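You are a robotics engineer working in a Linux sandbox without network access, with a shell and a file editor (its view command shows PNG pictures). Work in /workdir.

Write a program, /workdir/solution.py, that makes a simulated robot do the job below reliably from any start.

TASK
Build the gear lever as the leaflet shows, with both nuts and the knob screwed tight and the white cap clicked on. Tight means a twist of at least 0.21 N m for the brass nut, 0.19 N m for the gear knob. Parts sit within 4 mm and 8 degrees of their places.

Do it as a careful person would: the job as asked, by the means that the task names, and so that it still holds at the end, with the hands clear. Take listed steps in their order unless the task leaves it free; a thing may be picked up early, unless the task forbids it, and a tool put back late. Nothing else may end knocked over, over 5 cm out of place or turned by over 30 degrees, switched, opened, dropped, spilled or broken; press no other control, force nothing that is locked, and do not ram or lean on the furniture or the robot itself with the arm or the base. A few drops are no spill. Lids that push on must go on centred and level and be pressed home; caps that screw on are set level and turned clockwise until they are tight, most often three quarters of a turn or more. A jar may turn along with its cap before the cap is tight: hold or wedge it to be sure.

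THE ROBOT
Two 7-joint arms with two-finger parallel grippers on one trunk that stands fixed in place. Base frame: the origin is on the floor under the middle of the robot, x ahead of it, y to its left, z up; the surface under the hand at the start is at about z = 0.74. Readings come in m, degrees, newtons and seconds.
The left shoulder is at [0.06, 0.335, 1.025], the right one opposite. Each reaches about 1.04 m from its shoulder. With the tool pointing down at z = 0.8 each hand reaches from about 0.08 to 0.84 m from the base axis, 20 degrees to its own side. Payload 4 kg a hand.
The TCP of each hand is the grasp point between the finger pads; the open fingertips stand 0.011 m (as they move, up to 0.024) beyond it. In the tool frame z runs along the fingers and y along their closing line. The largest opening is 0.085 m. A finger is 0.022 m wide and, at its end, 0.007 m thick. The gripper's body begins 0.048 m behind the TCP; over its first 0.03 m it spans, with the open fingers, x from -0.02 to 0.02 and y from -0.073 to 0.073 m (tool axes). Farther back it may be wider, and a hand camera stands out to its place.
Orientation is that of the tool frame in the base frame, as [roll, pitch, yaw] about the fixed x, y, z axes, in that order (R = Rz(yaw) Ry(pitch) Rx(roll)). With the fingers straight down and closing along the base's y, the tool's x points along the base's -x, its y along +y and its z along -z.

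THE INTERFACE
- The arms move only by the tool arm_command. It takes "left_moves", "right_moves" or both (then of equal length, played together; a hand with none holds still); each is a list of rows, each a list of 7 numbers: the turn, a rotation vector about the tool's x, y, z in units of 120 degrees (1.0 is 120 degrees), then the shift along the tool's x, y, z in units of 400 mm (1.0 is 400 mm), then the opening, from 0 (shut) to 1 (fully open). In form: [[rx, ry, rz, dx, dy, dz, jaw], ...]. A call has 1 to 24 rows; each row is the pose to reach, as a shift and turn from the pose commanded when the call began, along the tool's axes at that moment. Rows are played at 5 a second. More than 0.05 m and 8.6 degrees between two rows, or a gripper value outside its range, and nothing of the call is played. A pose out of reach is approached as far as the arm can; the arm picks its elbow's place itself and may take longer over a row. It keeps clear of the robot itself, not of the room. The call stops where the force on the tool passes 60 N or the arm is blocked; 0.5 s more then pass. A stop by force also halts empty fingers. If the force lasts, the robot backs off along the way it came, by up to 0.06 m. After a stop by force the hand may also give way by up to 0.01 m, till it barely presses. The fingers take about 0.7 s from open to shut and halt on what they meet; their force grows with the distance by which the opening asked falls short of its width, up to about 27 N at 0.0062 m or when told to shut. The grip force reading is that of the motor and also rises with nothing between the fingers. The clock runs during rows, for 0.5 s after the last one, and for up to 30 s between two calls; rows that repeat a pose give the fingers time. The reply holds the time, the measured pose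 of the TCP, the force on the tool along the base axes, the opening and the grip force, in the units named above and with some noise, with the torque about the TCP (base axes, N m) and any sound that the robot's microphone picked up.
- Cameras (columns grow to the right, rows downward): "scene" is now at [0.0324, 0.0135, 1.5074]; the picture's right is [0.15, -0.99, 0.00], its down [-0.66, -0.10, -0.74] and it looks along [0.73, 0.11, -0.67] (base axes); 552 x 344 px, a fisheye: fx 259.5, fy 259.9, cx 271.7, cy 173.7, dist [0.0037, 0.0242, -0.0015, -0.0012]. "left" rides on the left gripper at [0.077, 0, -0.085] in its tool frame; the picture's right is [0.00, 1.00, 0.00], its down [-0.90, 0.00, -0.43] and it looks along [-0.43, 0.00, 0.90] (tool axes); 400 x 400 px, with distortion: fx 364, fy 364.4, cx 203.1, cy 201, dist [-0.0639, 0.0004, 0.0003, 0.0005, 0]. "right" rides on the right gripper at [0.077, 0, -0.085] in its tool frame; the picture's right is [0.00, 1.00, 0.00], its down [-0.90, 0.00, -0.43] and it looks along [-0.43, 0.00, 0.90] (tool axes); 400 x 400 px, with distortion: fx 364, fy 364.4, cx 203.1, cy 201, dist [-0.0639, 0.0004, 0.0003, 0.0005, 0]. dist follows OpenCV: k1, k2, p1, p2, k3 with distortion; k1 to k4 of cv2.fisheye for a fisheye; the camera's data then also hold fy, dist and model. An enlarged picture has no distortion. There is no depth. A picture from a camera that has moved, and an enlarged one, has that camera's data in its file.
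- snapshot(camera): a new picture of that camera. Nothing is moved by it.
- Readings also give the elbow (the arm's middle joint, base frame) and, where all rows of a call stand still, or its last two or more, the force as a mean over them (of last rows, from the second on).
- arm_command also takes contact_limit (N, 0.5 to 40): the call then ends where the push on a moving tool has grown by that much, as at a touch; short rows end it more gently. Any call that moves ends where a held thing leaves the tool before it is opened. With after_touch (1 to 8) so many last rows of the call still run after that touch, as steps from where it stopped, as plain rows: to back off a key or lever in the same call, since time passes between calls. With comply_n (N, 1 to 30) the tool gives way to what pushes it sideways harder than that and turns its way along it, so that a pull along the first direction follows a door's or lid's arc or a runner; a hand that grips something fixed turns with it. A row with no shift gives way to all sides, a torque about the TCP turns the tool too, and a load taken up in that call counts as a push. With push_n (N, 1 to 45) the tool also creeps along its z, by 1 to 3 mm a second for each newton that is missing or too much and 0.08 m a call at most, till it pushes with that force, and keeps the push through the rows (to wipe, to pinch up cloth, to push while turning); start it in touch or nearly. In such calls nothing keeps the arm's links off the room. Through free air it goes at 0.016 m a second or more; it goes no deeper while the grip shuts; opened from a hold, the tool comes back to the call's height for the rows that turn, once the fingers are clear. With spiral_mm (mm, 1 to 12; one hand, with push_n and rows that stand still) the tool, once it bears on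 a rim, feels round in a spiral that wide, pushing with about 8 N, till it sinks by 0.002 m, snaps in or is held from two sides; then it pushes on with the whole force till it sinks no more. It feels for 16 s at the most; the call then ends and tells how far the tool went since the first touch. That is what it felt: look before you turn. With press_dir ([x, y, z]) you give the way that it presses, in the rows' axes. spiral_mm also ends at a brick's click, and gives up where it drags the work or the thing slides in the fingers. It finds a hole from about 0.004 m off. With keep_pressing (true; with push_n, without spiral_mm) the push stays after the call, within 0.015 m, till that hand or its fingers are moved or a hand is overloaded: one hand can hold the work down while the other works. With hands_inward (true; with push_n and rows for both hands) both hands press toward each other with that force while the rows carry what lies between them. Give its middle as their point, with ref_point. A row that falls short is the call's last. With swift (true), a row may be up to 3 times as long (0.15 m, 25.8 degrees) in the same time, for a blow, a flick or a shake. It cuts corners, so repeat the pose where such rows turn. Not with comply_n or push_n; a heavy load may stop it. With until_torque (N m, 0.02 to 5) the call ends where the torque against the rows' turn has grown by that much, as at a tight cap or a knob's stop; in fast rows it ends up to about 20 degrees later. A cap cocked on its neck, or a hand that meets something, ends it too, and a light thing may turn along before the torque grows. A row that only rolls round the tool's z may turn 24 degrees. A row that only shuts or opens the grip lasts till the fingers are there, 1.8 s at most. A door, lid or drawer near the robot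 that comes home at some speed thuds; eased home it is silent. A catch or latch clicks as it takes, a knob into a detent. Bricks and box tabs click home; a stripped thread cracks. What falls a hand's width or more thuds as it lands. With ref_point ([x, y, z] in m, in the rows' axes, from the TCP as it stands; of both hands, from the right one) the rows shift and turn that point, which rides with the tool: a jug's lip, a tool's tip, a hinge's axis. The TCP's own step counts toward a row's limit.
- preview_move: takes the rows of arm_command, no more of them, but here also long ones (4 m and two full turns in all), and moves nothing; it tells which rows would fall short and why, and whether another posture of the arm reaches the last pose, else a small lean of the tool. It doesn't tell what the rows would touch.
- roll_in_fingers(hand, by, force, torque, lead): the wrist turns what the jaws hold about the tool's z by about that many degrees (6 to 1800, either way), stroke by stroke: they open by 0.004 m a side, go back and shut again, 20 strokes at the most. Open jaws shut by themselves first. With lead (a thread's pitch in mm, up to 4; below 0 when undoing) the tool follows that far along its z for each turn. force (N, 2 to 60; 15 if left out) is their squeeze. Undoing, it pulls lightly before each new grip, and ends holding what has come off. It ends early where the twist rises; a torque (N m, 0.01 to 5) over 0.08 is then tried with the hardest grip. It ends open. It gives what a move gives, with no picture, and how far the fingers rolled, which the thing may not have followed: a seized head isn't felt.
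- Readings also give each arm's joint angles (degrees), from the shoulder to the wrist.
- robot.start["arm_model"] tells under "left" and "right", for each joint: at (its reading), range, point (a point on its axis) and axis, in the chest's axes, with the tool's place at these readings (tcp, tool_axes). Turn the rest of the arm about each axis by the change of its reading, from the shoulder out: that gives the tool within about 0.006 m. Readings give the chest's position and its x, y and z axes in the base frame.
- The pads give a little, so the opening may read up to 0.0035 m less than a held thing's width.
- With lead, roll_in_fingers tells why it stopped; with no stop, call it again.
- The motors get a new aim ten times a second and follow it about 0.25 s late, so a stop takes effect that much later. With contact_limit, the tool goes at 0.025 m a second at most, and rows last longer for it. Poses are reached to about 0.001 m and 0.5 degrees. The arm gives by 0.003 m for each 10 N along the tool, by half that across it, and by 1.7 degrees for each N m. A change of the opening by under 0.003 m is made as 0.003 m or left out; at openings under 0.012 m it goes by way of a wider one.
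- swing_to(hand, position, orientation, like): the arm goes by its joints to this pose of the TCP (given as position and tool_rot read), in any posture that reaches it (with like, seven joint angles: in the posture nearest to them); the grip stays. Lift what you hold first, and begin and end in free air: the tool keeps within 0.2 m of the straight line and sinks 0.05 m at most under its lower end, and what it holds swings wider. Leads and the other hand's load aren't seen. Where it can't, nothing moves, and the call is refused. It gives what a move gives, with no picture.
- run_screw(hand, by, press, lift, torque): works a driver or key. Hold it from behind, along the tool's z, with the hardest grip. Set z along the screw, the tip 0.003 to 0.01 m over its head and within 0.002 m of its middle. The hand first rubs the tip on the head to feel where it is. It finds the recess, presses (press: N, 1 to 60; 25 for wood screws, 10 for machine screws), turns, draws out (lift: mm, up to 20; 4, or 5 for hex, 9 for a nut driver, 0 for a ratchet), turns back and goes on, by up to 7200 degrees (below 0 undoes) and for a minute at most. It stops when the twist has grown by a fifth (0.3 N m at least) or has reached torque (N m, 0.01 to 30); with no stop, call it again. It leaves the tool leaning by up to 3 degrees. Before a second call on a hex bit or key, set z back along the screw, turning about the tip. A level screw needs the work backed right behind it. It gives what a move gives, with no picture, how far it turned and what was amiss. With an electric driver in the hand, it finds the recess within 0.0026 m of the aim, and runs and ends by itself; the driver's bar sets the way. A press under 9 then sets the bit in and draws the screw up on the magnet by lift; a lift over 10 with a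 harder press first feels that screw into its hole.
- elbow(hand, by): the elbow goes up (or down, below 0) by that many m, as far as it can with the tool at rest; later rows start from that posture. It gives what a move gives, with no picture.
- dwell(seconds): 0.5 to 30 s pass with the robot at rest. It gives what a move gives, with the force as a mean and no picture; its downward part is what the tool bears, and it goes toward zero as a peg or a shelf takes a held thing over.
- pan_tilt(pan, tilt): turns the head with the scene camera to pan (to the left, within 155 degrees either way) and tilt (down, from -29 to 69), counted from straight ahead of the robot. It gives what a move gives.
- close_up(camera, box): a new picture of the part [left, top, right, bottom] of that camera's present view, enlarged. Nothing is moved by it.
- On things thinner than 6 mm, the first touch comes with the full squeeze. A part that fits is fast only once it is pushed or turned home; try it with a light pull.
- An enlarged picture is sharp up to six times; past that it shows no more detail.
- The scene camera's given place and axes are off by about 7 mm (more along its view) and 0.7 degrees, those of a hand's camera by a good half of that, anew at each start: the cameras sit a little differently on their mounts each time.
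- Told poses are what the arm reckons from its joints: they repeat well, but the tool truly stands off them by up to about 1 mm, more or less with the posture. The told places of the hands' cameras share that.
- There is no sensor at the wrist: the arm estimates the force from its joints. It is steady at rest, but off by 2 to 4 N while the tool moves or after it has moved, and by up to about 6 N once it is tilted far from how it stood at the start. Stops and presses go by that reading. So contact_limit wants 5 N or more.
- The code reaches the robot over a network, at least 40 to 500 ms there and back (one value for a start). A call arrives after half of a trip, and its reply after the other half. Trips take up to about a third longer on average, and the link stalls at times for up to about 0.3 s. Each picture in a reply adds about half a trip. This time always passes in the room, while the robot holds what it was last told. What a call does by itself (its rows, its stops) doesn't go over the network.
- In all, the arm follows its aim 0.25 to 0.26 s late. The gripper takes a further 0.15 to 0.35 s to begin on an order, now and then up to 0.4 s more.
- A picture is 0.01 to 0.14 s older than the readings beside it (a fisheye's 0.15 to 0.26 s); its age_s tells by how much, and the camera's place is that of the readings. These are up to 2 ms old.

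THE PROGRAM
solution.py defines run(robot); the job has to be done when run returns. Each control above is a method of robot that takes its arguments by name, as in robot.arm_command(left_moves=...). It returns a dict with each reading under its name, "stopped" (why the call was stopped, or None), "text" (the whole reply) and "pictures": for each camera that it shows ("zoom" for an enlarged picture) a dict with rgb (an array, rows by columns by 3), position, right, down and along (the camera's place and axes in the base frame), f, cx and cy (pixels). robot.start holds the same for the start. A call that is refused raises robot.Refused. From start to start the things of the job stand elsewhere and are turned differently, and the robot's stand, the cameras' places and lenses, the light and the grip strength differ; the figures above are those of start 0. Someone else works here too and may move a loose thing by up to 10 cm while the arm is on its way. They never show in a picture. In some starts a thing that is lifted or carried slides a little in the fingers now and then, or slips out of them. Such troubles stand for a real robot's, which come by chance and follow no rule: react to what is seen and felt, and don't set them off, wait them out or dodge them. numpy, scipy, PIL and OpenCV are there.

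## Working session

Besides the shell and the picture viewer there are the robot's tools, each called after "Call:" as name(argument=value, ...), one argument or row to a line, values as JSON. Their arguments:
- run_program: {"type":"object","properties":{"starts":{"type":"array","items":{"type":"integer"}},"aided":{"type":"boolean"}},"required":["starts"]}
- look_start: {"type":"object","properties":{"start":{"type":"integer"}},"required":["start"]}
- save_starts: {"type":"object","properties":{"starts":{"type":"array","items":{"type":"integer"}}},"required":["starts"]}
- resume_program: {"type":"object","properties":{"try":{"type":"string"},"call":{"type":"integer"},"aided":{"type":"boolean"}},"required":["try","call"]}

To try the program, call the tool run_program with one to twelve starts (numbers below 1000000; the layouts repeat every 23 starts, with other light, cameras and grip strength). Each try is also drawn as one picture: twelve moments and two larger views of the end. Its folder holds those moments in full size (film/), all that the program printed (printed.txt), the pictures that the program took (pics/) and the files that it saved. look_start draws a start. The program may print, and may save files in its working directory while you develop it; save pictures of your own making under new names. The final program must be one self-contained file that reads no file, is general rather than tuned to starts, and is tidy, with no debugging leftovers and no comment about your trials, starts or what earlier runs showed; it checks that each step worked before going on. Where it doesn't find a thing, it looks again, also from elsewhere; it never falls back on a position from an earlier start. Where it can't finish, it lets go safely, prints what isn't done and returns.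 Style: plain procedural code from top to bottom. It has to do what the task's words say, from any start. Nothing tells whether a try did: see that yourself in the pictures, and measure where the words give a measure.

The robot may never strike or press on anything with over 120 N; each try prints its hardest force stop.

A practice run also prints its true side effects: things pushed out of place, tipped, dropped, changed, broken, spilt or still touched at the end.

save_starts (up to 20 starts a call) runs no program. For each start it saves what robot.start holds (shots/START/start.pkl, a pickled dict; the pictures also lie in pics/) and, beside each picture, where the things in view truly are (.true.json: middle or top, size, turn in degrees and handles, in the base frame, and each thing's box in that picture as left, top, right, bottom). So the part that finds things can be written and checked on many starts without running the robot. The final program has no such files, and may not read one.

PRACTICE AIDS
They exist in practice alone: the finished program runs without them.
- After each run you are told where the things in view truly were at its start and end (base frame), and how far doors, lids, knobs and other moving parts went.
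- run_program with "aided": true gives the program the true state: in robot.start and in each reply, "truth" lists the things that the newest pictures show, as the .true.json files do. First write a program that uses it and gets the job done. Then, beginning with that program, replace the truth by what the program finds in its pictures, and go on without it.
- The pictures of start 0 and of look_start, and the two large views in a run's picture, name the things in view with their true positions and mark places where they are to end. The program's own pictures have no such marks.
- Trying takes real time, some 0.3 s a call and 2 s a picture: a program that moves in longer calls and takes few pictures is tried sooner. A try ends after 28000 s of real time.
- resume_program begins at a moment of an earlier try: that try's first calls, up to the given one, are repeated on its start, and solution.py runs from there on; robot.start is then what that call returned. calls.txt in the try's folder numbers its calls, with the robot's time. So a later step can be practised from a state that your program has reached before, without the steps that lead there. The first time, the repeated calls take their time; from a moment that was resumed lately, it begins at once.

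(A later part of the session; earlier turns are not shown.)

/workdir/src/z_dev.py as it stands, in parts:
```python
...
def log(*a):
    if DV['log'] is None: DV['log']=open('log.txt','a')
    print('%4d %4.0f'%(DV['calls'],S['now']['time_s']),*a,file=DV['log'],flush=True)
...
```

Call:
run_program(
  starts=[7,8,10,1,4,5,11,2],
  aided=true,
)

```text
start 7: the program ran to its end; ended at 2467 s after 1309 calls; force stops 0; side effects: none; picture: runs/023_start7/film.png
truly, at the start (base frame, m): lever housing middle [0.602, -0.124, 0.792], turned 103.0 degrees; gear lever middle [0.757, 0.282, 0.752], turned 31.0 degrees; cream ball seat middle [0.534, 0.061, 0.759], turned -92.0 degrees; blue ball seat middle [0.611, 0.229, 0.759], turned -16.0 degrees; rubber cushion middle [0.514, 0.233, 0.754], turned -77.0 degrees; cover plate middle [0.675, 0.094, 0.766], turned -92.0 degrees; cover spacer middle [0.622, 0.032, 0.768], turned -150.0 degrees; cover spacer middle [0.62, 0.094, 0.768], turned -144.0 degrees; lever boot middle [0.583, -0.29, 0.766], turned 85.0 degrees; reverse collar middle [0.581, -0.433, 0.758], turned -87.0 degrees; collar spring middle [0.691, -0.436, 0.759], turned -175.0 degrees; brass nut middle [0.704, -0.288, 0.757], turned -126.0 degrees; brass nut middle [0.54, -0.35, 0.757], turned 101.0 degrees; gear knob middle [0.686, -0.365, 0.77], turned -90.0 degrees; gate cap middle [0.643, -0.464, 0.755], turned -57.0 degrees; second yellow parts board middle [0.608, -0.405, 0.751], turned -90.0 degrees
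truly, at the end (base frame, m): lever housing middle [0.596, -0.123, 0.792], turned 101.0 degrees; cover plate middle [0.596, -0.123, 0.83], turned -79.0 degrees; lever boot middle [0.594, -0.126, 0.854], turned 97.0 degrees; reverse collar middle [0.581, -0.433, 0.758], turned -87.0 degrees; brass nut middle [0.585, -0.07, 0.835], turned 53.0 degrees; brass nut middle [0.607, -0.176, 0.835], turned 87.0 degrees; gear knob middle [0.686, -0.365, 0.77], turned -90.0 degrees; blue work t-shirt middle [0.654, 0.458, 0.788], its own corners (two of the hem, then the upper outer ends) [[0.67, 0.482, 0.81], [0.564, 0.432, 0.745], [0.64, 0.474, 0.745], [0.718, 0.34, 0.745]], the middle of its top edge [0.669, 0.412, 0.75], 13% lying open; second yellow parts board middle [0.608, -0.405, 0.751], turned -90.0 degrees; wash basket middle [0.648, 0.451, 0.76], turned -90.0 degrees; folded work t-shirt middle [0.637, -0.694, 0.769], turned -89.0 degrees
Trouble: the nut does not get tight.
Trouble: the nut does not get tight.
Trouble: the nut does not get tight.
Trouble: the nut does not get tight.
Trouble: the boot does not show in its place.
Given up, as the boot is nowhere to be found. Not done: boot, collar, spring, knob, cap.

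start 8: the program ran to its end; ended at 968 s after 519 calls; force stops 0; side effects: none; picture: runs/023_start8/film.png
truly, at the start (base frame, m): lever housing middle [0.644, 0.043, 0.792], turned -17.0 degrees; gear lever middle [0.697, 0.275, 0.764], turned 172.0 degrees; cream ball seat middle [0.573, 0.207, 0.759], turned -94.0 degrees; blue ball seat middle [0.578, 0.282, 0.759], turned -94.0 degrees; rubber cushion middle [0.664, 0.33, 0.754], turned 93.0 degrees; cover plate middle [0.708, 0.174, 0.762], turned 179.0 degrees; cover spacer middle [0.621, 0.328, 0.768], turned 81.0 degrees; cover spacer middle [0.637, 0.425, 0.748], turned 177.0 degrees; lever boot middle [0.616, -0.235, 0.766], turned -167.0 degrees; reverse collar middle [0.736, -0.15, 0.758], turned 89.0 degrees; collar spring middle [0.583, -0.33, 0.759], turned -90.0 degrees; brass nut middle [0.678, -0.125, 0.752], turned 93.0 degrees; brass nut middle [0.657, -0.332, 0.757], turned 176.0 degrees; gear knob middle [0.696, -0.258, 0.77], turned -45.0 degrees; gate cap middle [0.758, -0.328, 0.755], turned -92.0 degrees; second yellow parts board middle [0.658, -0.255, 0.751], turned -90.0 degrees
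truly, at the end (base frame, m): lever housing middle [0.644, 0.043, 0.792], turned -17.0 degrees; gear lever middle [0.644, 0.042, 0.832], turned 163.0 degrees; cream ball seat middle [0.644, 0.043, 0.787], turned -103.0 degrees; blue ball seat middle [0.644, 0.043, 0.804], turned -101.0 degrees; rubber cushion middle [0.644, 0.043, 0.817], turned 71.0 degrees; cover plate middle [0.708, 0.174, 0.762], turned 179.0 degrees; cover spacer middle [0.696, 0.027, 0.803], turned 127.0 degrees; cover spacer middle [0.637, 0.425, 0.748], turned 177.0 degrees; lever boot middle [0.616, -0.235, 0.766], turned -167.0 degrees; reverse collar middle [0.736, -0.15, 0.758], turned 89.0 degrees; collar spring middle [0.583, -0.33, 0.759], turned -90.0 degrees; brass nut middle [0.678, -0.125, 0.752], turned 93.0 degrees; brass nut middle [0.657, -0.332, 0.757], turned 176.0 degrees; gear knob middle [0.696, -0.258, 0.77], turned -45.0 degrees; gate cap middle [0.758, -0.328, 0.755], turned -92.0 degrees; blue work t-shirt middle [0.704, 0.607, 0.788], its own corners (two of the hem, then the upper outer ends) [[0.72, 0.631, 0.811], [0.614, 0.581, 0.745], [0.69, 0.624, 0.745], [0.768, 0.489, 0.745]], the middle of its top edge [0.719, 0.561, 0.75], 13% lying open
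Trouble: there is no room to grip the spacer.
Trouble: there is no room to grip the spacer.
Trouble: there is no room to grip the spacer.
Trouble: there is no room to grip the spacer.
Trouble: there is no room to grip the spacer.
Trouble: there is no room to grip the spacer.
Trouble: there is no room to grip the spacer.
Trouble: there is no room to grip the spacer.
Given up, as it went wrong again and again. Not done: spacer, plate, nut, nut, boot, collar, spring, knob, cap.

start 10: the program ran to its end; ended at 345 s after 185 calls; force stops 0; side effects: shifter lever is still touched; picture: runs/023_start10/film.png
truly, at the start (base frame, m): lever housing middle [0.609, -0.025, 0.792], turned -168.0 degrees; gear lever middle [0.606, 0.209, 0.762], turned 29.0 degrees; cream ball seat middle [0.536, 0.164, 0.759], turned -90.0 degrees; blue ball seat middle [0.727, 0.325, 0.756], turned -95.0 degrees; rubber cushion middle [0.538, 0.287, 0.754], turned 10.0 degrees; cover plate middle [0.676, 0.202, 0.766], turned -90.0 degrees; cover spacer middle [0.624, 0.257, 0.768], turned 59.0 degrees; cover spacer middle [0.732, 0.175, 0.758], turned -104.0 degrees; lever boot middle [0.619, -0.198, 0.766], turned -89.0 degrees; reverse collar middle [0.555, -0.178, 0.758], turned -76.0 degrees; collar spring middle [0.671, -0.211, 0.759], turned 101.0 degrees; brass nut middle [0.611, -0.337, 0.757], turned -57.0 degrees; brass nut middle [0.525, -0.298, 0.757], turned -28.0 degrees; gear knob middle [0.801, -0.2, 0.76], turned 112.0 degrees; gate cap middle [0.698, -0.304, 0.755], turned -28.0 degrees; first yellow parts board middle [0.606, 0.24, 0.755], turned -90.0 degrees
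truly, at the end (base frame, m): lever housing middle [0.609, -0.025, 0.792], turned -168.0 degrees; gear lever middle [0.417, -0.4, 0.967], turned -109.0 degrees; cream ball seat middle [0.608, -0.025, 0.787], turned -95.0 degrees; blue ball seat middle [0.727, 0.325, 0.756], turned -95.0 degrees; rubber cushion middle [0.538, 0.287, 0.754], turned 10.0 degrees; cover plate middle [0.676, 0.202, 0.766], turned -90.0 degrees; cover spacer middle [0.624, 0.257, 0.768], turned 59.0 degrees; cover spacer middle [0.732, 0.175, 0.758], turned -104.0 degrees; lever boot middle [0.619, -0.198, 0.766], turned -89.0 degrees; reverse collar middle [0.555, -0.178, 0.758], turned -76.0 degrees; brass nut middle [0.611, -0.337, 0.757], turned -57.0 degrees; brass nut middle [0.525, -0.298, 0.757], turned -28.0 degrees; gear knob middle [0.801, -0.2, 0.76], turned 112.0 degrees; first yellow parts board middle [0.606, 0.24, 0.755], turned -90.0 degrees; second yellow parts board middle [0.616, -0.273, 0.751], turned -89.0 degrees; folded work t-shirt middle [0.637, -0.594, 0.769], turned -89.0 degrees
Trouble: the tang does not show over its slot.
Trouble: elbow was refused: 0.5500290712399354 is not a number from -0.4 to 0.4.
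Trouble: elbow was refused: 0.5500290712399354 is not a number from -0.4 to 0.4.
Trouble: elbow was refused: 0.5500290712399354 is not a number from -0.4 to 0.4.
Trouble: elbow was refused: 0.5500290712399354 is not a number from -0.4 to 0.4.
Trouble: elbow was refused: 0.5500290712399354 is not a number from -0.4 to 0.4.
Trouble: elbow was refused: 0.5500290712399354 is not a number from -0.4 to 0.4.
Trouble: elbow was refused: 0.5500290712399354 is not a number from -0.4 to 0.4.
Given up, as it went wrong again and again. Not done: lever, blue seat, cushion, spacer, spacer, plate, nut, nut, boot, collar, spring, knob, cap.

start 1: the program ran to its end; ended at 4851 s after 2599 calls; force stops 0; side effects: none; picture: runs/023_start1/film.png
truly, at the start (base frame, m): lever housing middle [0.691, -0.127, 0.792], turned -31.0 degrees; gear lever middle [0.698, 0.217, 0.761], turned 125.0 degrees; cream ball seat middle [0.575, 0.017, 0.756], turned 20.0 degrees; blue ball seat middle [0.577, 0.146, 0.759], turned -101.0 degrees; rubber cushion middle [0.591, 0.22, 0.754], turned -101.0 degrees; cover plate middle [0.777, 0.159, 0.756], turned 97.0 degrees; cover spacer middle [0.623, 0.086, 0.768], turned 151.0 degrees; lever boot middle [0.705, -0.335, 0.766], turned -102.0 degrees; reverse collar middle [0.634, -0.408, 0.758], turned 154.0 degrees; collar spring middle [0.731, -0.275, 0.759], turned -155.0 degrees; brass nut middle [0.57, -0.4, 0.757], turned -140.0 degrees; brass nut middle [0.765, -0.338, 0.757], turned -27.0 degrees; gear knob middle [0.854, -0.471, 0.76], turned 3.0 degrees; gate cap middle [0.699, -0.444, 0.755], turned -100.0 degrees; blue work t-shirt middle [0.704, 0.457, 0.788], its own corners (two of the hem, then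 the upper outer ends) [[0.72, 0.481, 0.811], [0.614, 0.431, 0.745], [0.69, 0.474, 0.745], [0.768, 0.34, 0.745]], the middle of its top edge [0.719, 0.412, 0.75], 13% lying open; second yellow parts board middle [0.662, -0.388, 0.751], turned -94.0 degrees
truly, at the end (base frame, m): lever housing middle [0.691, -0.127, 0.792], turned -31.0 degrees; cover plate middle [0.691, -0.127, 0.83], turned -31.0 degrees; lever boot middle [0.692, -0.127, 0.844], turned -148.0 degrees; reverse collar middle [0.693, -0.127, 0.868], turned -141.0 degrees; brass nut middle [0.645, -0.099, 0.835], turned -77.0 degrees; gear knob middle [0.854, -0.471, 0.76], turned 3.0 degrees; gate cap middle [0.699, -0.444, 0.755], turned -100.0 degrees; blue work t-shirt middle [0.704, 0.457, 0.788], its own corners (two of the hem, then the upper outer ends) [[0.72, 0.481, 0.811], [0.614, 0.431, 0.745], [0.69, 0.474, 0.745], [0.768, 0.34, 0.745]], the middle of its top edge [0.719, 0.412, 0.75], 13% lying open; second yellow parts board middle [0.662, -0.388, 0.751], turned -94.0 degrees; wash basket middle [0.698, 0.45, 0.76], turned -90.0 degrees
Trouble: the left hand was stopped: stopped in row 3 (left hand): the held thing left the tool; the commanded pose is now the measured one.
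Trouble: the spring does not show in its place.
Trouble: the right hand was stopped: stopped in row 6 (right hand): the held thing left the tool; the commanded pose is now the measured one.
Trouble: the spring does not show in its place.
Trouble: the spring is no longer where it was.
Trouble: the fingers missed the spring.
Trouble: the fingers missed the spring.
Trouble: the fingers missed the spring.
Trouble: the fingers missed the spring.
Given up, as it went wrong again and again. Not done: spring, knob, cap.

start 4: the program ran to its end; ended at 3771 s after 2205 calls; force stops 0; side effects: none; picture: runs/023_start4/film.png
truly, at the start (base frame, m): lever housing middle [0.629, -0.05, 0.792], turned 151.0 degrees; gear lever middle [0.664, 0.339, 0.761], turned 105.0 degrees; cream ball seat middle [0.605, 0.212, 0.759], turned -160.0 degrees; blue ball seat middle [0.544, 0.229, 0.759], turned -85.0 degrees; rubber cushion middle [0.58, 0.338, 0.754], turned -128.0 degrees; cover plate middle [0.722, 0.13, 0.76], turned 84.0 degrees; cover spacer middle [0.592, 0.132, 0.768], turned 120.0 degrees; cover spacer middle [0.718, 0.321, 0.768], turned 146.0 degrees; lever boot middle [0.611, -0.191, 0.766], turned -148.0 degrees; reverse collar middle [0.652, -0.306, 0.758], turned 170.0 degrees; collar spring middle [0.521, -0.368, 0.759], turned -67.0 degrees; brass nut middle [0.564, -0.296, 0.757], turned -49.0 degrees; brass nut middle [0.676, -0.227, 0.757], turned -177.0 degrees; gear knob middle [0.702, -0.374, 0.77], turned -34.0 degrees; gate cap middle [0.64, -0.37, 0.755], turned 87.0 degrees; second yellow parts board middle [0.608, -0.305, 0.751], turned -90.0 degrees
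truly, at the end (base frame, m): lever housing middle [0.627, -0.047, 0.792], turned 150.0 degrees; gear lever middle [0.627, -0.047, 0.832], turned 149.0 degrees; cream ball seat middle [0.627, -0.047, 0.787], turned -170.0 degrees; blue ball seat middle [0.627, -0.047, 0.804], turned -80.0 degrees; rubber cushion middle [0.627, -0.048, 0.817], turned -65.0 degrees; cover plate middle [0.628, -0.047, 0.83], turned 150.0 degrees; cover spacer middle [0.674, -0.075, 0.803], turned 43.0 degrees; cover spacer middle [0.581, -0.02, 0.803], turned -127.0 degrees; lever boot middle [0.628, -0.047, 0.844], turned -120.0 degrees; reverse collar middle [0.627, -0.047, 0.868], turned -150.0 degrees; brass nut middle [0.674, -0.074, 0.835], turned 164.0 degrees; brass nut middle [0.58, -0.02, 0.835], turned -167.0 degrees; gear knob middle [0.627, -0.047, 0.915], turned 81.0 degrees; gate cap middle [0.627, -0.048, 0.934], turned 131.0 degrees; blue work t-shirt middle [0.653, 0.558, 0.788], its own corners (two of the hem, then the upper outer ends) [[0.67, 0.582, 0.81], [0.564, 0.532, 0.745], [0.64, 0.574, 0.745], [0.718, 0.44, 0.745]], the middle of its top edge [0.669, 0.512, 0.75], 13% lying open; second yellow parts board middle [0.608, -0.305, 0.751], turned -90.0 degrees
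Trouble: the left hand was stopped: stopped in row 4 (left hand): the held thing left the tool; the commanded pose is now the measured one.
Trouble: the left hand was stopped: stopped in row 5 (left hand): the held thing left the tool; the commanded pose is now the measured one.
Trouble: the left hand was stopped: stopped in row 4 (left hand): the held thing left the tool; the commanded pose is now the measured one.
Trouble: the left hand was stopped: stopped in row 6 (left hand): the held thing left the tool; the commanded pose is now the measured one.
Trouble: the nut does not get tight.
Trouble: the nut does not get tight.
Trouble: the nut does not get tight.
Trouble: the nut does not get tight.
Trouble: the nut does not get tight.
Trouble: the nut does not get tight.
Trouble: the nut does not get tight.
Trouble: the fingers missed the collar.
Trouble: the right hand fell short of its aim.
Trouble: the right hand fell short of its aim.
Trouble: the right hand fell short of its aim.
Trouble: the right hand fell short of its aim.
Trouble: the right hand fell short of its aim.
Trouble: the right hand fell short of its aim.
Trouble: the right hand fell short of its aim.
Trouble: the right hand fell short of its aim.
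Given up, as it went wrong again and again. Not done: cap.

start 5: the program ran to its end; ended at 1827 s after 961 calls; force stops 0; side effects: none; picture: runs/023_start5/film.png
truly, at the start (base frame, m): lever housing middle [0.634, 0.072, 0.792], turned -24.0 degrees; gear lever middle [0.718, 0.414, 0.826], turned -93.0 degrees; cream ball seat middle [0.566, 0.267, 0.759], turned -93.0 degrees; blue ball seat middle [0.638, 0.442, 0.759], turned -75.0 degrees; rubber cushion middle [0.573, 0.417, 0.754], turned -93.0 degrees; cover plate middle [0.708, 0.297, 0.766], turned -93.0 degrees; cover spacer middle [0.601, 0.36, 0.768], turned 49.0 degrees; cover spacer middle [0.645, 0.377, 0.768], turned -77.0 degrees; lever boot middle [0.64, -0.158, 0.766], turned -134.0 degrees; reverse collar middle [0.706, -0.212, 0.758], turned -7.0 degrees; brass nut middle [0.597, -0.086, 0.757], turned 61.0 degrees; gear knob middle [0.744, -0.103, 0.77], turned 42.0 degrees; first yellow parts board middle [0.64, 0.338, 0.755], turned -93.0 degrees; folded work t-shirt middle [0.687, -0.494, 0.769], turned -89.0 degrees; folded work t-shirt middle [0.704, -0.489, 0.749], turned -91.0 degrees
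truly, at the end (base frame, m): lever housing middle [0.634, 0.072, 0.792], turned -24.0 degrees; gear lever middle [0.634, 0.072, 0.832], turned 154.0 degrees; cream ball seat middle [0.634, 0.072, 0.787], turned -65.0 degrees; blue ball seat middle [0.634, 0.072, 0.804], turned -47.0 degrees; rubber cushion middle [0.634, 0.072, 0.817], turned -40.0 degrees; cover plate middle [0.634, 0.073, 0.83], turned 156.0 degrees; cover spacer middle [0.684, 0.05, 0.803], turned -17.0 degrees; cover spacer middle [0.585, 0.094, 0.803], turned -151.0 degrees; lever boot middle [0.634, 0.072, 0.844], turned 156.0 degrees; brass nut middle [0.585, 0.094, 0.835], turned -112.0 degrees; gear knob middle [0.634, 0.072, 0.915], turned 135.0 degrees; gate cap middle [0.769, -0.248, 0.753], turned -82.0 degrees; first yellow parts board middle [0.638, 0.339, 0.755], turned -93.0 degrees; folded work t-shirt middle [0.687, -0.494, 0.769], turned -89.0 degrees; folded work t-shirt middle [0.704, -0.489, 0.749], turned -91.0 degrees; blue work t-shirt middle [0.704, 0.657, 0.788], its own corners (two of the hem, then the upper outer ends) [[0.72, 0.681, 0.811], [0.614, 0.631, 0.745], [0.69, 0.674, 0.745], [0.768, 0.54, 0.745]], the middle of its top edge [0.719, 0.612, 0.75], 13% lying open
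Trouble: the fingers missed the collar.
Trouble: the spring does not go in.
Trouble: the spring does not go in.
Trouble: there is no room to grip the cap.
Trouble: there is no room to grip the cap.
Trouble: there is no room to grip the cap.
Trouble: there is no room to grip the cap.
Trouble: there is no room to grip the cap.
Trouble: there is no room to grip the cap.
Trouble: there is no room to grip the cap.
Trouble: there is no room to grip the cap.
Given up, as it went wrong again and again. Not done: cap.

start 11: the program ran to its end; ended at 2569 s after 1288 calls; force stops 0; side effects: none; picture: runs/023_start11/film.png
truly, at the start (base frame, m): lever housing middle [0.606, 0.023, 0.792], turned -12.0 degrees; gear lever middle [0.588, 0.399, 0.762], turned 92.0 degrees; cream ball seat middle [0.535, 0.178, 0.755], turned 156.0 degrees; blue ball seat middle [0.523, 0.308, 0.759], turned -92.0 degrees; rubber cushion middle [0.7, 0.321, 0.754], turned 46.0 degrees; cover plate middle [0.694, 0.192, 0.761], turned -48.0 degrees; cover spacer middle [0.587, 0.263, 0.768], turned -61.0 degrees; cover spacer middle [0.634, 0.356, 0.768], turned 147.0 degrees; lever boot middle [0.677, -0.122, 0.763], turned -79.0 degrees; reverse collar middle [0.615, -0.208, 0.758], turned 47.0 degrees; brass nut middle [0.536, -0.221, 0.757], turned 162.0 degrees; brass nut middle [0.673, -0.267, 0.757], turned 1.0 degrees; gear knob middle [0.795, -0.248, 0.76], turned 12.0 degrees; gate cap middle [0.613, -0.335, 0.755], turned -90.0 degrees; first yellow parts board middle [0.593, 0.305, 0.755], turned -93.0 degrees; folded work t-shirt middle [0.637, -0.544, 0.769], turned -89.0 degrees
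truly, at the end (base frame, m): lever housing middle [0.605, 0.024, 0.792], turned -12.0 degrees; gear lever middle [0.607, 0.024, 0.832], turned -12.0 degrees; cream ball seat middle [0.606, 0.024, 0.787], turned 102.0 degrees; blue ball seat middle [0.606, 0.024, 0.804], turned -109.0 degrees; rubber cushion middle [0.606, 0.024, 0.817], turned 25.0 degrees; cover plate middle [0.605, 0.023, 0.83], turned 167.0 degrees; cover spacer middle [0.658, 0.012, 0.803], turned -42.0 degrees; cover spacer middle [0.553, 0.035, 0.803], turned 137.0 degrees; lever boot middle [0.609, 0.025, 0.854], turned -36.0 degrees; reverse collar middle [0.615, -0.208, 0.758], turned 47.0 degrees; brass nut middle [0.553, 0.035, 0.835], turned -38.0 degrees; gear knob middle [0.795, -0.248, 0.76], turned 12.0 degrees; gate cap middle [0.613, -0.335, 0.755], turned -90.0 degrees; blue work t-shirt middle [0.654, 0.607, 0.788], its own corners (two of the hem, then the upper outer ends) [[0.67, 0.631, 0.811], [0.564, 0.581, 0.745], [0.64, 0.624, 0.745], [0.718, 0.49, 0.745]], the middle of its top edge [0.669, 0.562, 0.75], 13% lying open; folded work t-shirt middle [0.637, -0.544, 0.769], turned -89.0 degrees; first yellow parts board middle [0.593, 0.305, 0.755], turned -93.0 degrees
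Trouble: the left hand was stopped: stopped in row 4 (left hand): the held thing left the tool; the commanded pose is now the measured one.
Trouble: the nut does not get tight.
Trouble: the nut does not get tight.
Trouble: the nut does not get tight.
Trouble: the nut does not get tight.
Trouble: the boot does not show in its place.
Given up, as the boot is nowhere to be found. Not done: boot, collar, spring, knob, cap.

start 2: the program ran to its end; ended at 2777 s after 1341 calls; force stops 0; side effects: none; picture: runs/023_start2/film.png
truly, at the start (base frame, m): lever housing middle [0.678, -0.061, 0.792], turned 175.0 degrees; gear lever middle [0.732, 0.174, 0.762], turned 158.0 degrees; cream ball seat middle [0.663, 0.123, 0.759], turned -94.0 degrees; blue ball seat middle [0.668, 0.198, 0.759], turned -94.0 degrees; rubber cushion middle [0.756, 0.286, 0.754], turned -150.0 degrees; cover plate middle [0.663, 0.278, 0.763], turned 169.0 degrees; cover spacer middle [0.774, 0.161, 0.768], turned -27.0 degrees; cover spacer middle [0.796, 0.103, 0.768], turned -175.0 degrees; lever boot middle [0.83, -0.367, 0.764], turned 47.0 degrees; reverse collar middle [0.741, -0.349, 0.758], turned -161.0 degrees; collar spring middle [0.665, -0.286, 0.759], turned 12.0 degrees; brass nut middle [0.637, -0.243, 0.757], turned 33.0 degrees; brass nut middle [0.633, -0.345, 0.757], turned -90.0 degrees; gear knob middle [0.784, -0.24, 0.77], turned 151.0 degrees; gate cap middle [0.739, -0.411, 0.755], turned -52.0 degrees; first yellow parts board middle [0.738, 0.194, 0.755], turned -94.0 degrees
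truly, at the end (base frame, m): lever housing middle [0.678, -0.061, 0.792], turned 175.0 degrees; gear lever middle [0.678, -0.061, 0.832], turned 176.0 degrees; cream ball seat middle [0.678, -0.061, 0.787], turned -92.0 degrees; blue ball seat middle [0.678, -0.061, 0.804], turned -163.0 degrees; rubber cushion middle [0.678, -0.06, 0.817], turned 132.0 degrees; cover plate middle [0.678, -0.061, 0.83], turned -5.0 degrees; cover spacer middle [0.732, -0.066, 0.803], turned -29.0 degrees; cover spacer middle [0.625, -0.056, 0.803], turned 170.0 degrees; lever boot middle [0.83, -0.367, 0.764], turned 47.0 degrees; reverse collar middle [0.741, -0.349, 0.758], turned -161.0 degrees; brass nut middle [0.44, 0.0, 0.762], turned -66.0 degrees; brass nut middle [0.45, 0.001, 0.747], turned -1.0 degrees; gear knob middle [0.784, -0.24, 0.77], turned 151.0 degrees; blue work t-shirt middle [0.754, 0.507, 0.788], its own corners (two of the hem, then the upper outer ends) [[0.77, 0.531, 0.811], [0.664, 0.481, 0.745], [0.74, 0.524, 0.745], [0.818, 0.39, 0.745]], the middle of its top edge [0.769, 0.462, 0.75], 13% lying open; wash basket middle [0.748, 0.5, 0.76], turned -90.0 degrees
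Trouble: the right hand fell short of its aim.
Trouble: the right hand fell short of its aim.
Trouble: the right hand fell short of its aim.
Trouble: no grip on the nut serves to put it in.
Trouble: the right hand fell short of its aim.
Trouble: no grip on the nut serves to put it in.
Trouble: the right hand fell short of its aim.
Trouble: the right hand fell short of its aim.
Given up, as it went wrong again and again. Not done: nut, nut, boot, collar, spring, knob, cap.
```

```bash
cd /workdir
for k in 7 1 4 5 11; do echo "== $k"; grep -E "twists|  work|END" runs/023_start$k/log.txt | cut -c1-290; done
```

```text
== 7
 386  734   work right sweep 90 lean 0 [  4.4  45.6 -21.4  71.3  16.3  66.  120.8]
 515  984   twists 0.03 -0.02 0.07 0.05 0.00 0.01 0.03 0.09 0.08 0.08 0.11 0.03 -0.01 -0.10 0.07 0.13 0.00 0.06 0.09 0.03 0.09 0.03 0.09 0.10 -0.01 0.10 0.15 0.00 0.05 0.09 -0.03 0.09 0.19 0.15 0.09 0.10 0.08 w 0.0279
 522  992   work right sweep 90 lean 0 [  4.1  45.6 -22.2  71.4  17.3  66.3 118.9]
 623 1188   twists 0.02 0.12 0.01 -0.06 0.05 0.08 0.03 0.08 0.03 0.11 0.18 0.17 0.17 0.14 0.05 0.08 0.17 0.21 0.14 0.08 0.17 0.23 0.11 0.20 0.17 0.17 0.28 0.24 0.24 w 0.0279
 663 1258   work right sweep 90 lean 0 [ 16.3  47.5 -19.9  67.1  15.9  68.2 108.3]
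 790 1505   twists 0.00 0.03 0.03 -0.03 -0.03 0.09 0.05 0.04 0.00 0.01 0.05 0.05 0.07 -0.05 0.00 0.00 -0.04 -0.01 0.09 -0.03 0.04 0.01 0.14 0.25 0.13 0.12 0.06 0.04 0.15 0.08 0.11 0.16 0.06 0.11 -0.05 0.17 0.09 w 0.0275
 797 1513   work right sweep 90 lean 0 [ 15.9  47.5 -20.7  67.1  16.5  68.3 108.8]
 928 1763   twists 0.06 0.05 0.05 0.11 0.10 0.02 0.07 0.02 0.11 -0.04 0.04 0.19 0.02 0.12 0.12 0.06 0.11 0.00 0.01 0.11 0.00 0.05 0.13 0.14 0.07 0.06 0.15 -0.04 0.14 0.01 0.01 0.01 0.19 0.17 0.09 0.00 0.26 w 0.0279
 933 1768   work right sweep 90 lean 0 [ 15.3  47.4 -22.1  67.7  17.4  67.9 108.3]
1058 2013   twists 0.08 0.09 0.13 0.11 0.18 -0.02 0.14 0.02 0.00 0.05 0.05 0.11 0.20 0.05 0.15 0.23 0.11 0.07 0.26 0.22 0.21 -0.06 0.19 0.11 0.14 0.04 0.04 0.16 0.15 0.19 0.18 0.25 0.08 0.14 0.01 0.05 0.09 w 0.0279
1062 2017   work right sweep 90 lean 0 [ 14.9  47.3 -23.2  68.4  18.4  67.4 107.7]
1122 2136   twists 0.12 0.14 0.21 0.19 0.14 0.28 0.17 0.16 0.17 0.19 0.19 0.25 0.23 0.18 0.19 0.19 0.31 0.27 w 0.0279
1309 2467 END cpu 311 MB 443
== 1
 496  927   work right sweep 90 lean 0 [14.2 67.  -2.1 22.1  2.  91.1 -1.4]
 615 1165   twists 0.02 0.21 0.06 -0.03 -0.19 0.15 -0.03 0.08 -0.02 0.13 -0.01 0.07 0.09 0.02 0.06 0.01 -0.02 -0.13 0.05 -0.01 0.09 -0.07 0.15 0.31 0.09 0.03 0.13 0.10 0.24 -0.12 0.07 0.17 0.19 0.37 w 0.0277
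 718 1352   work right sweep 90 lean 0 [20.1 51.6 -3.  55.3  2.3 73.  -9.2]
 837 1586   twists 0.00 0.04 -0.03 0.06 0.05 -0.01 -0.03 -0.01 -0.06 -0.04 0.06 0.01 0.04 -0.07 0.03 0.02 -0.02 0.02 0.05 -0.14 -0.11 -0.02 0.07 -0.01 0.07 0.09 0.15 0.19 0.13 0.23 0.11 0.05 0.13 0.29 0.43 w 0.0281
2599 4851 END cpu 986 MB 442
== 4
 743 1223   work right sweep 90 lean 0 [22.9 58.1  2.1 41.3 -1.9 80.5 -5.1]
 856 1442   twists 0.14 0.17 0.02 -0.03 0.02 0.00 0.02 0.01 0.03 0.02 -0.01 -0.07 -0.03 0.02 -0.04 -0.16 -0.03 -0.04 -0.04 0.02 -0.03 -0.03 0.02 -0.17 -0.12 0.14 -0.05 0.12 -0.05 -0.03 0.01 0.01 -0.10 0.13 0.12 0.10 0.07 w 0.0281
 863 1449   work right sweep 90 lean 0 [19.7 58.8 -8.2 40.6  7.  80.9 -8.8]
 924 1559   twists 0.03 0.10 0.13 0.19 -0.02 -0.03 0.11 0.08 0.12 -0.06 0.15 0.20 0.10 0.15 0.17 0.30 0.30 w 0.0281
 960 1615   work left sweep 90 lean 0 [ 34.   51.6   0.   55.3  -0.2  73.1 -49.8]
1081 1834   twists 0.07 -0.04 0.07 0.06 -0.02 -0.02 0.05 0.02 -0.03 0.01 0.03 0.09 0.01 0.03 -0.01 -0.04 -0.14 0.00 -0.03 -0.09 -0.14 -0.03 -0.02 0.02 0.09 0.04 -0.02 0.01 0.01 -0.05 0.00 0.26 0.00 0.00 0.07 0.05 0.12 w 0.0281
1088 1841   work left sweep 90 lean 0 [ 36.1  51.5   5.   55.4  -4.1  73.4 -47.8]
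1205 2058   twists 0.16 0.15 0.03 0.10 -0.04 -0.02 0.04 0.01 0.11 -0.09 0.05 0.05 0.08 0.12 0.01 0.07 0.12 0.02 0.00 0.02 -0.03 0.07 -0.14 -0.04 -0.10 -0.11 0.10 0.04 0.14 -0.07 0.22 -0.09 -0.11 -0.01 -0.06 0.16 0.05 w 0.0278
1212 2065   work left sweep 90 lean 0 [ 37.8  51.3   9.3  56.1  -7.6  73.1 -45.3]
1327 2284   twists -0.01 -0.14 -0.04 -0.08 0.00 -0.05 0.00 -0.10 -0.03 0.04 0.12 -0.06 -0.17 0.06 0.01 -0.03 -0.16 0.08 -0.14 0.04 0.02 0.01 0.07 0.05 -0.02 0.06 -0.09 0.01 0.03 -0.13 -0.03 0.14 0.02 0.06 -0.01 -0.04 -0.24 w 0.0281
1331 2289   work left sweep 90 lean 0 [ 39.1  51.5  12.8  56.1 -10.7  73.4 -43.2]
1451 2502   twists 0.08 0.09 -0.01 -0.03 -0.08 0.10 0.00 0.15 0.17 0.00 0.21 -0.12 0.01 0.10 -0.06 0.01 0.06 0.12 -0.11 -0.12 0.10 -0.01 -0.04 0.19 0.04 0.08 -0.13 0.06 0.02 0.19 0.04 -0.06 0.11 -0.03 0.13 0.03 0.01 w 0.0281
1458 2509   work left sweep 90 lean 0 [ 40.1  51.3  15.1  56.7 -12.6  73.3 -41.4]
1591 2733   twists 0.10 0.06 -0.03 -0.10 0.02 0.11 0.12 0.04 0.05 -0.03 0.00 0.02 0.06 0.01 -0.02 0.07 0.00 0.02 0.12 0.14 0.08 0.01 -0.13 -0.01 0.11 -0.03 0.01 0.00 0.09 0.03 -0.04 0.07 0.22 0.06 -0.02 -0.08 -0.06 w 0.0281
1598 2740   work left sweep 90 lean 0 [ 41.3  51.6  18.   56.7 -14.7  73.7 -40.7]
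1728 2966   twists 0.16 -0.06 0.00 0.06 0.00 0.15 0.09 0.05 0.10 0.00 0.09 0.05 0.11 0.11 -0.05 0.01 0.18 0.01 0.04 -0.01 0.00 0.07 0.12 0.15 0.07 0.01 0.06 0.07 0.09 0.01 0.15 0.02 0.05 0.04 0.00 0.08 0.17 w 0.0281
1735 2973   work left sweep 90 lean 0 [ 42.4  51.8  20.2  56.6 -16.1  74.1 -39.8]
1830 3153   twists 0.12 0.17 -0.04 0.01 0.10 -0.16 -0.08 0.00 0.27 -0.12 0.05 0.18 -0.06 -0.18 0.19 0.23 0.10 0.04 0.09 0.04 0.08 -0.13 0.28 -0.02 0.09 0.07 -0.04 -0.01 0.28 0.14 0.27 w 0.0281
2040 3486   work right sweep 180 lean 0 [ 20.6  50.6 -17.2  42.2  13.   88.2  72.8]
2099 3633   twists -0.01 0.01 0.01 0.05 0.04 0.02 -0.11 0.00 0.01 -0.03 0.02 0.19 0.39 0.27 0.35 w 0.0422
2140 3689   work right sweep 0 lean 0 [ 22.9  50.5 -11.   41.8   8.6  88.5  44.9]
2149 3700   work right sweep 0 lean 0 [ 22.5  49.8 -11.2  43.    8.4  87.3  45. ]
2155 3708   work right sweep 0 lean 0 [ 22.5  50.1 -11.2  42.5   8.4  87.9  45.1]
2164 3719   work right sweep 0 lean 0 [ 22.8  50.7 -11.   41.3   8.5  88.9  45. ]
2173 3730   work right sweep 0 lean 0 [ 22.6  49.8 -11.   42.8   8.5  87.6  44.5]
2182 3741   work right sweep 0 lean 0 [ 22.7  49.9 -11.   42.7   8.5  87.7  44.4]
2191 3752   work right sweep 0 lean 0 [ 22.8  50.3 -11.   41.9   8.4  88.2  44.4]
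2200 3763   work right sweep 0 lean 0 [ 22.8  50.4 -11.   41.9   8.6  88.5  44.7]
2204 3771 END cpu 533 MB 431
== 5
 359  621   work left sweep 90 lean 0 [ 23.5  61.7  -1.5  33.8   0.9  84.5 -45.1]
 472  847   twists 0.01 0.03 0.03 -0.01 0.06 0.01 0.00 0.01 0.01 0.06 0.02 0.04 0.01 0.02 0.01 0.01 0.05 0.10 0.03 0.00 -0.05 -0.17 0.17 0.27 0.07 0.38 0.09 0.16 0.21 0.10 0.33 0.21 0.23 w 0.0279
 512  914   work left sweep 90 lean 0 [ 33.4  44.1  18.1  72.2 -13.9  65.5 -35.3]
 613 1104   twists 0.16 -0.11 0.01 0.03 -0.03 -0.01 0.01 0.10 0.05 -0.06 0.12 -0.05 0.01 -0.01 0.03 0.01 0.11 0.05 -0.07 0.05 -0.01 -0.08 0.06 0.24 0.16 0.14 0.27 0.13 0.25 0.12 0.32 0.13 0.35 w 0.0279
 851 1541   work left sweep 180 lean 0 [ 29.9  49.1  16.7  44.3 -12.3  88.  -69.2]
 899 1682   twists 0.03 -0.01 -0.03 -0.07 -0.05 -0.05 -0.07 0.00 0.03 -0.06 -0.10 0.48 0.49 0.41 w 0.0432
 961 1827 END cpu 269 MB 440
== 11
 430  843   work left sweep 90 lean 0 [ 33.2  43.7   4.6  71.6  -3.5  64.8 -61.7]
 558 1107   twists -0.09 -0.02 -0.21 0.06 0.06 0.05 0.05 -0.03 0.03 0.01 -0.08 0.06 0.01 -0.03 0.07 -0.04 0.04 0.05 -0.09 0.05 0.00 -0.06 0.20 -0.05 -0.02 0.11 0.15 -0.08 0.15 0.12 -0.06 -0.04 0.04 0.16 0.02 -0.02 0.02 w 0.0281
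 565 1116   work left sweep 90 lean 0 [ 35.4  43.7   8.6  71.7  -6.5  65.  -59. ]
 699 1383   twists 0.21 0.28 0.14 0.06 0.28 0.19 0.06 0.02 0.10 0.07 0.18 0.08 0.19 0.16 0.08 0.11 0.07 0.12 0.20 0.12 0.18 0.07 0.15 0.40 0.00 0.08 0.13 0.28 0.13 0.27 0.06 0.26 0.22 0.12 -0.06 0.25 0.19 w 0.0275
 706 1393   work left sweep 90 lean 0 [ 36.8  43.9  11.6  71.6  -9.1  65.7 -57.1]
 839 1660   twists 0.07 0.31 0.16 0.00 0.15 -0.01 -0.09 0.12 0.04 0.06 0.09 -0.08 0.25 -0.03 0.47 -0.19 0.07 0.10 0.07 0.26 0.28 0.00 0.05 0.18 0.21 0.00 0.10 0.08 0.00 0.06 -0.06 0.10 0.23 0.33 -0.12 0.13 0.03 w 0.0281
 846 1670   work left sweep 90 lean 0 [ 38.   44.1  13.8  71.7 -10.3  65.8 -56.4]
 876 1729   twists 0.14 0.22 0.13 0.23 0.19 0.26 0.15 0.30 w 0.0281
 918 1811   work left sweep 90 lean 0 [ 32.1  60.1  14.3  37.7 -12.1  83.1 -56.4]
1047 2079   twists -0.04 -0.24 -0.18 0.07 0.10 -0.10 0.06 -0.06 0.02 -0.06 -0.24 -0.09 -0.10 0.00 -0.06 0.09 0.03 0.01 0.03 -0.04 -0.04 0.01 -0.03 0.22 0.10 0.27 0.20 0.12 0.18 0.09 0.03 -0.01 -0.07 0.13 0.26 0.21 0.06 w 0.0281
1054 2089   work left sweep 90 lean 0 [ 32.9  60.8  17.9  36.5 -15.6  84.4 -54.9]
1098 2184   twists -0.06 -0.17 0.11 0.05 0.08 0.22 0.14 0.11 0.33 0.25 0.10 0.25 0.20 0.48 w 0.0281
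1288 2569 END cpu 362 MB 443
```

```bash
cd /workdir; for r in 010 011 012; do echo "== $r"; sed -n '/def run/,$p' runs/${r}_start5/solution.py | head -40; cut -c1-220 runs/${r}_start5/printed.txt | tail -32; done; grep -h "took nut\|take.* nut slant" runs/023_start*/log.txt | cut -c1-100 | head -30
```

```text
== 010
def run(robot):
    init(robot); H,S['mount'],T=pickle.load(open('/workdir/state2.pkl','rb')); h='left'; S['jaw'][h]=0
    hy=np.degrees(np.arctan2(H[1][1,0],H[1][0,0]))
    p,R=tcp(h); p=p.copy()
    def roll(a,b,step,**o):
        n=int(np.ceil(abs(b-a)/step)); return play(h,[(p,tool_axes(hy+y)) for y in np.linspace(a,b,n+1)[1:]],**o)
    y=0
    for k in range(14):
        r=roll(y,-48,12,until_torque=0.3); print(k,r['time_s'],st(h)[:150],r['left_torque'])
        y=np.degrees(np.arctan2(*tcp(h)[1][1::-1,0]))-hy
        look(h,p-[0,0,0.02],0.07); print('   ',[t for t in tr('nut') if t[0][0]>0.66])
        if r['stopped']: print(r['text']); break
        jaws(h,0.036); roll(y,48,24); p[2]-=0.0005; y=48; jaws(h,0)
0 297.1 [0.6842, 0.0492, 0.8637] [-180.0, 0.2, -71.9] F[-2.5, 1.2, 2.0] w0.0279 g36.0  [-0.28, -0.06, 0.07]
    [([0.684, 0.05, 0.842], -11.0, 0)]
Traceback (most recent call last):
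  File "solution.py", line 17, in run
    jaws(h,0.036); roll(y,48,24); p[2]-=0.0005; y=48; jaws(h,0)
                   ~~~~^^^^^^^^^
  File "solution.py", line 10, in roll
    n=int(np.ceil(abs(b-a)/step)); return play(h,[(p,tool_axes(hy+y)) for y in np.linspace(a,b,n+1)[1:]],**o)
                                          ~~~~^^^^^^^^^^^^^^^^^^^^^^^^^^^^^^^^^^^^^^^^^^^^^^^^^^^^^^^^^^^^^^^
  File "/workdir/mot.py", line 75, in play
    reply = call('arm_command', **{hand + '_moves': np.array(rows).tolist()}, **options)
  File "/workdir/mot.py", line 25, in call
    reply = getattr(S['robot'], name)(**args)
Refused: row 1 steps farther than a row can; nothing moved
== 011
def run(robot):
    init(robot); H,S['mount'],T=pickle.load(open('/workdir/state2.pkl','rb')); h='left'; S['jaw'][h]=0
    hy=np.degrees(np.arctan2(H[1][1,0],H[1][0,0]))
    p,R=tcp(h); p=p.copy()
    def roll(by,step,dz=0,**o):
        n=int(np.ceil(abs(by)/step)); return call('arm_command',left_moves=[[0,0,by*t/120,0,0,dz*t/0.4,S['jaw'][h]] for t in np.arange(1,n+1)/n],**o)
    by=48
    for k in range(14):
        r=roll(by,12,until_torque=0.3); print(k,r['time_s'],st(h)[:150],r['left_torque'])
        y=np.degrees(np.arctan2(*tcp(h)[1][1::-1,0]))-hy
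        look(h,p-[0,0,0.02],0.07); print('   ',[t for t in tr('nut') if t[0][0]>0.66])
        if r['stopped']: print(r['text']); break
        jaws(h,0.036); roll(y-48,20); move(h,p-[0,0,0.0005*k],tool_axes(hy+48)); by=96; jaws(h,0)
1 305.3 [0.684, 0.0494, 0.8637] [-179.9, 0.2, -72.2] F[-1.9, 2.2, -1.0] w0.0275 g35.6  [-0.25, 0.31, 0.19]
    [([0.684, 0.05, 0.842], -107.0, 0)]
2 315.3 [0.684, 0.0493, 0.8626] [179.8, 0.1, -72.2] F[-2.2, -1.2, -0.5] w0.0279 g36.1  [-0.13, 0.13, 0.25]
    [([0.684, 0.05, 0.842], 156.0, 0)]
3 323.7 [0.6842, 0.0492, 0.8625] [-179.9, -0.1, -72.5] F[0.7, -0.9, -1.9] w0.0279 g35.7  [-0.37, 0.16, 0.0]
    [([0.684, 0.05, 0.841], 60.0, 0)]
4 332.6 [0.684, 0.0498, 0.8625] [180.0, 0.3, -72.0] F[-2.5, 2.2, -0.5] w0.0275 g35.6  [-0.17, 0.17, 0.06]
    [([0.684, 0.05, 0.841], -35.0, 0)]
5 342.6 [0.6841, 0.0494, 0.8607] [-179.8, 0.0, -72.1] F[-0.3, 0.5, -0.9] w0.0279 g35.7 stopped in row 8 (left hand): the torque grew by the amount asked; the  [-0.19, 0.03, 0.26]
    [([0.684, 0.05, 0.841], -131.0, 0)]
time_s: 342.6
left_position: [0.6841, 0.0494, 0.8607]
left_tool_rot: [-179.8, 0.0, -72.1]
left_contact_force: [-0.3, 0.5, -0.9]
left_torque: [-0.19, 0.03, 0.26]
left_width: 0.0279
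left_gripper_force: 35.7
left_joint angles: [29.1, 62.6, 18.1, 37.0, -16.1, 81.8, 53.8]
left_elbow: [0.39, 0.153, 1.2158]
right_position: [0.5014, -0.3593, 1.0203]
right_tool_rot: [179.8, -0.1, 0.1]
right_contact_force: [0.0, -0.7, 0.3]
right_torque: [0.14, -0.12, 0.18]
right_width: 0.0428
right_gripper_force: 0.1
right_joint angles: [3.9, 19.5, 10.9, 87.7, -3.6, 73.0, 7.5]
right_elbow: [0.201, -0.326, 1.4211]
left joints allow a turn about the tool's z of: [130.0, -240.0]
chest position: [0.0001, -0.0, 1.025]
chest axes: [[1.0, 0.0, 0.0], [0.0, 1.0, 0.0], [0.0, 0.0, 1.0]]
head pan, tilt: [-9.1, 53.1]
stopped in row 8 (left hand): the torque grew by the amount asked; the commanded pose is now the measured one
== 012
def run(robot):
    init(robot); H,S['mount'],T=pickle.load(open('/workdir/state2.pkl','rb')); h='left'; S['jaw'][h]=0
    hy=np.degrees(np.arctan2(H[1][1,0],H[1][0,0]))
    p,R=tcp(h); p=p.copy()
    def roll(by,step,dz=0,**o):
        n=int(np.ceil(abs(by)/step)); return call('arm_command',left_moves=[[0,0,by*t/120,0,0,dz*t/0.4,S['jaw'][h]] for t in np.arange(1,n+1)/n],**o)
    by=48; stops=0
    for k in range(30):
        r=roll(by,16,until_torque=0.7 if stops<2 else 3); t1=r['left_torque'][2]; s=r['stopped']; f1=r['left_contact_force'][2]
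        t2=call('dwell',seconds=0.5)['left_torque'][2]
        y=np.degrees(np.arctan2(*tcp(h)[1][1::-1,0]))-hy
        r2=jaws(h,0.036) if 0 else call('arm_command',left_moves=[[0,0,0,0,0,0,0.036/0.085]]); S['jaw'][h]=0.036/0.085; t3=r2['left_torque'][2]
        look(h,p-[0,0,0.02],0.07); print(k,'y%.0f'%y,t1,t2,t3,f1,r2['left_contact_force'][2],tr('nut'),(s or '')[:18],[l for l in r['text'].split('\n') if 'sound' in l or 'hear' in l])
        stops+=bool(s) or t2-t3<-0.3 or t2-t3>0.3
        if stops>4: break
        roll(y-48,20); move(h,p-[0,0,min(0.007,0.0003*k)],tool_axes(hy+48)); by=96; jaws(h,0)
0 y-48 0.07 0.05 0.07 1.3 1.1 [(0.842, -11.0, 0)]  []
1 y-49 0.0 -0.01 -0.01 0.8 -0.4 [(0.842, -108.0, 0)]  []
2 y-48 -0.11 -0.1 -0.03 -0.9 -0.8 [(0.842, 156.0, 0)]  []
3 y-49 0.03 0.02 0.15 0.9 0.2 [(0.841, 59.0, 0)]  []
4 y-49 0.16 0.17 0.11 0.3 0.2 [(0.841, -37.0, 0)]  []
5 y-48 0.12 0.13 0.04 -0.4 -1.3 [(0.841, -134.0, 0)]  []
6 y-49 0.2 0.2 0.16 1.2 0.3 [(0.84, 130.0, 0)]  []
7 y-48 0.15 0.13 0.0 0.7 -0.4 [(0.84, 34.0, 0)]  []
8 y-48 0.0 0.02 0.01 0.0 -1.4 [(0.84, -63.0, 0)]  []
9 y-49 0.11 0.08 0.07 -0.8 -1.2 [(0.839, -159.0, 0)]  []
10 y-48 0.07 0.12 0.0 -1.2 -1.6 [(0.839, 105.0, 0)]  []
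11 y-49 0.01 0.02 -0.01 0.2 -1.0 [(0.839, 9.0, 0)]  []
12 y-49 0.1 0.1 0.11 -0.7 0.0 [(0.838, -88.0, 0)]  []
13 y-48 0.14 0.15 0.16 -0.4 -0.8 [(0.838, 176.0, 0)]  []
14 y-49 -0.06 -0.05 -0.06 -2.0 -1.9 [(0.838, 79.0, 0)]  []
15 y-49 0.06 0.06 0.14 -0.3 -1.6 [(0.837, -17.0, 0)]  []
16 y-48 0.06 0.05 0.04 -1.3 -1.0 [(0.837, -113.0, 0)]  []
17 y-48 -0.06 -0.05 -0.01 0.2 -0.7 [(0.837, 150.0, 0)]  []
18 y-48 0.0 0.0 0.06 -0.1 -0.4 [(0.836, 54.0, 0)]  []
19 y-49 -0.1 -0.11 -0.05 -0.9 -0.8 [(0.836, -43.0, 0)]  []
20 y-48 0.09 0.06 0.08 0.5 -0.4 [(0.836, -139.0, 0)]  []
21 y-48 -0.11 -0.13 -0.01 0.4 -0.3 [(0.835, 125.0, 0)]  []
22 y-48 0.28 0.21 0.1 -0.1 -1.6 [(0.835, 29.0, 0)]  []
23 y-48 0.34 0.18 -0.02 0.0 -0.1 [(0.835, 15.0, 0)]  []
24 y-48 0.49 0.42 0.09 -0.8 -0.5 [(0.835, 14.0, 0)]  []
25 y-48 0.36 0.24 0.12 -0.4 -1.0 [(0.835, 13.0, 0)]  []
26 y-48 0.47 0.39 0.12 -0.6 -0.1 [(0.835, 12.0, 0)]  []
27 y-48 0.46 0.3 0.24 -0.7 -0.5 [(0.835, 12.0, 0)]  []
28 y-48 0.3 0.26 0.1 0.6 0.1 [(0.835, 11.0, 0)]  []
29 y-48 0.35 0.24 0.03 -0.5 -0.8 [(0.835, 11.0, 0)]  []
 466  875  take right nut slant 0 lean 0 tip 3.5 clearance 9
 475  893   took nut w 28.1 29.0 [-0.2, 1.3, 0.3]
 687 1304  take right nut slant 0 lean 0 tip 3.5 clearance 9
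 696 1320   took nut w 27.7 29.3 [-1.1, 2.6, 1.2]
 402  789  take right nut slant 0 lean 0 tip 3.5 clearance 9
 410  807   took nut w 27.5 33.7 [-2.2, 1.5, 3.0]
 888 1754  take right nut slant 0 lean 0 tip 3.5 clearance 9
 896 1771   took nut w 28.1 33.7 [-0.7, 0.5, 2.0]
 344  589  take right nut slant 0 lean 0 tip 3.5 clearance 9
 353  608   took nut w 27.6 31.6 [-0.5, 0.5, -0.7]
 370  648  take left nut slant 0 lean 0 tip 3.5 clearance 9
 378  680   took nut w 27.9 31.8 [-0.2, 0.3, 0.5]
 390  707  take left nut slant 0 lean 0 tip 3.5 clearance 9
 434  768  take right nut slant 0 lean 0 tip 3.5 clearance 9
 442  784   took nut w 27.6 31.8 [0.2, 1.0, 0.3]
 466  846  take left nut slant 0 lean 0 tip 0.5 clearance 9
 474  862   took nut w 27.9 31.6 [-0.5, -1.0, -0.3]
 494  902  take left nut slant 0 lean 0 tip 0.5 clearance 9
 510  939  take right nut slant 0 lean 0 tip 0.5 clearance 9
 523  970   took nut w 27.6 32.0 [0.3, -0.1, 1.4]
 540 1015  take left nut slant 0 lean 0 tip 0.5 clearance 9
 549 1032   took nut w 27.9 31.6 [0.3, -0.9, 0.4]
 562 1055  take right nut slant 0 lean 0 tip 0.5 clearance 9
 572 1080   took nut w 27.6 31.9 [0.4, 1.6, -0.2]
 591 1135  take left nut slant 0 lean 0 tip 0.5 clearance 9
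 599 1152   took nut w 27.9 32.2 [-1.1, -0.4, 2.5]
 615 1188  take left nut slant 0 lean 0 tip 0.5 clearance 9
 627 1230  take right nut slant 0 lean 0 tip 0.5 clearance 9
 639 1258   took nut w 27.9 32.1 [0.8, -0.1, -1.1]
 662 1311  take left nut slant 0 lean 0 tip 0.5 clearance 9
```

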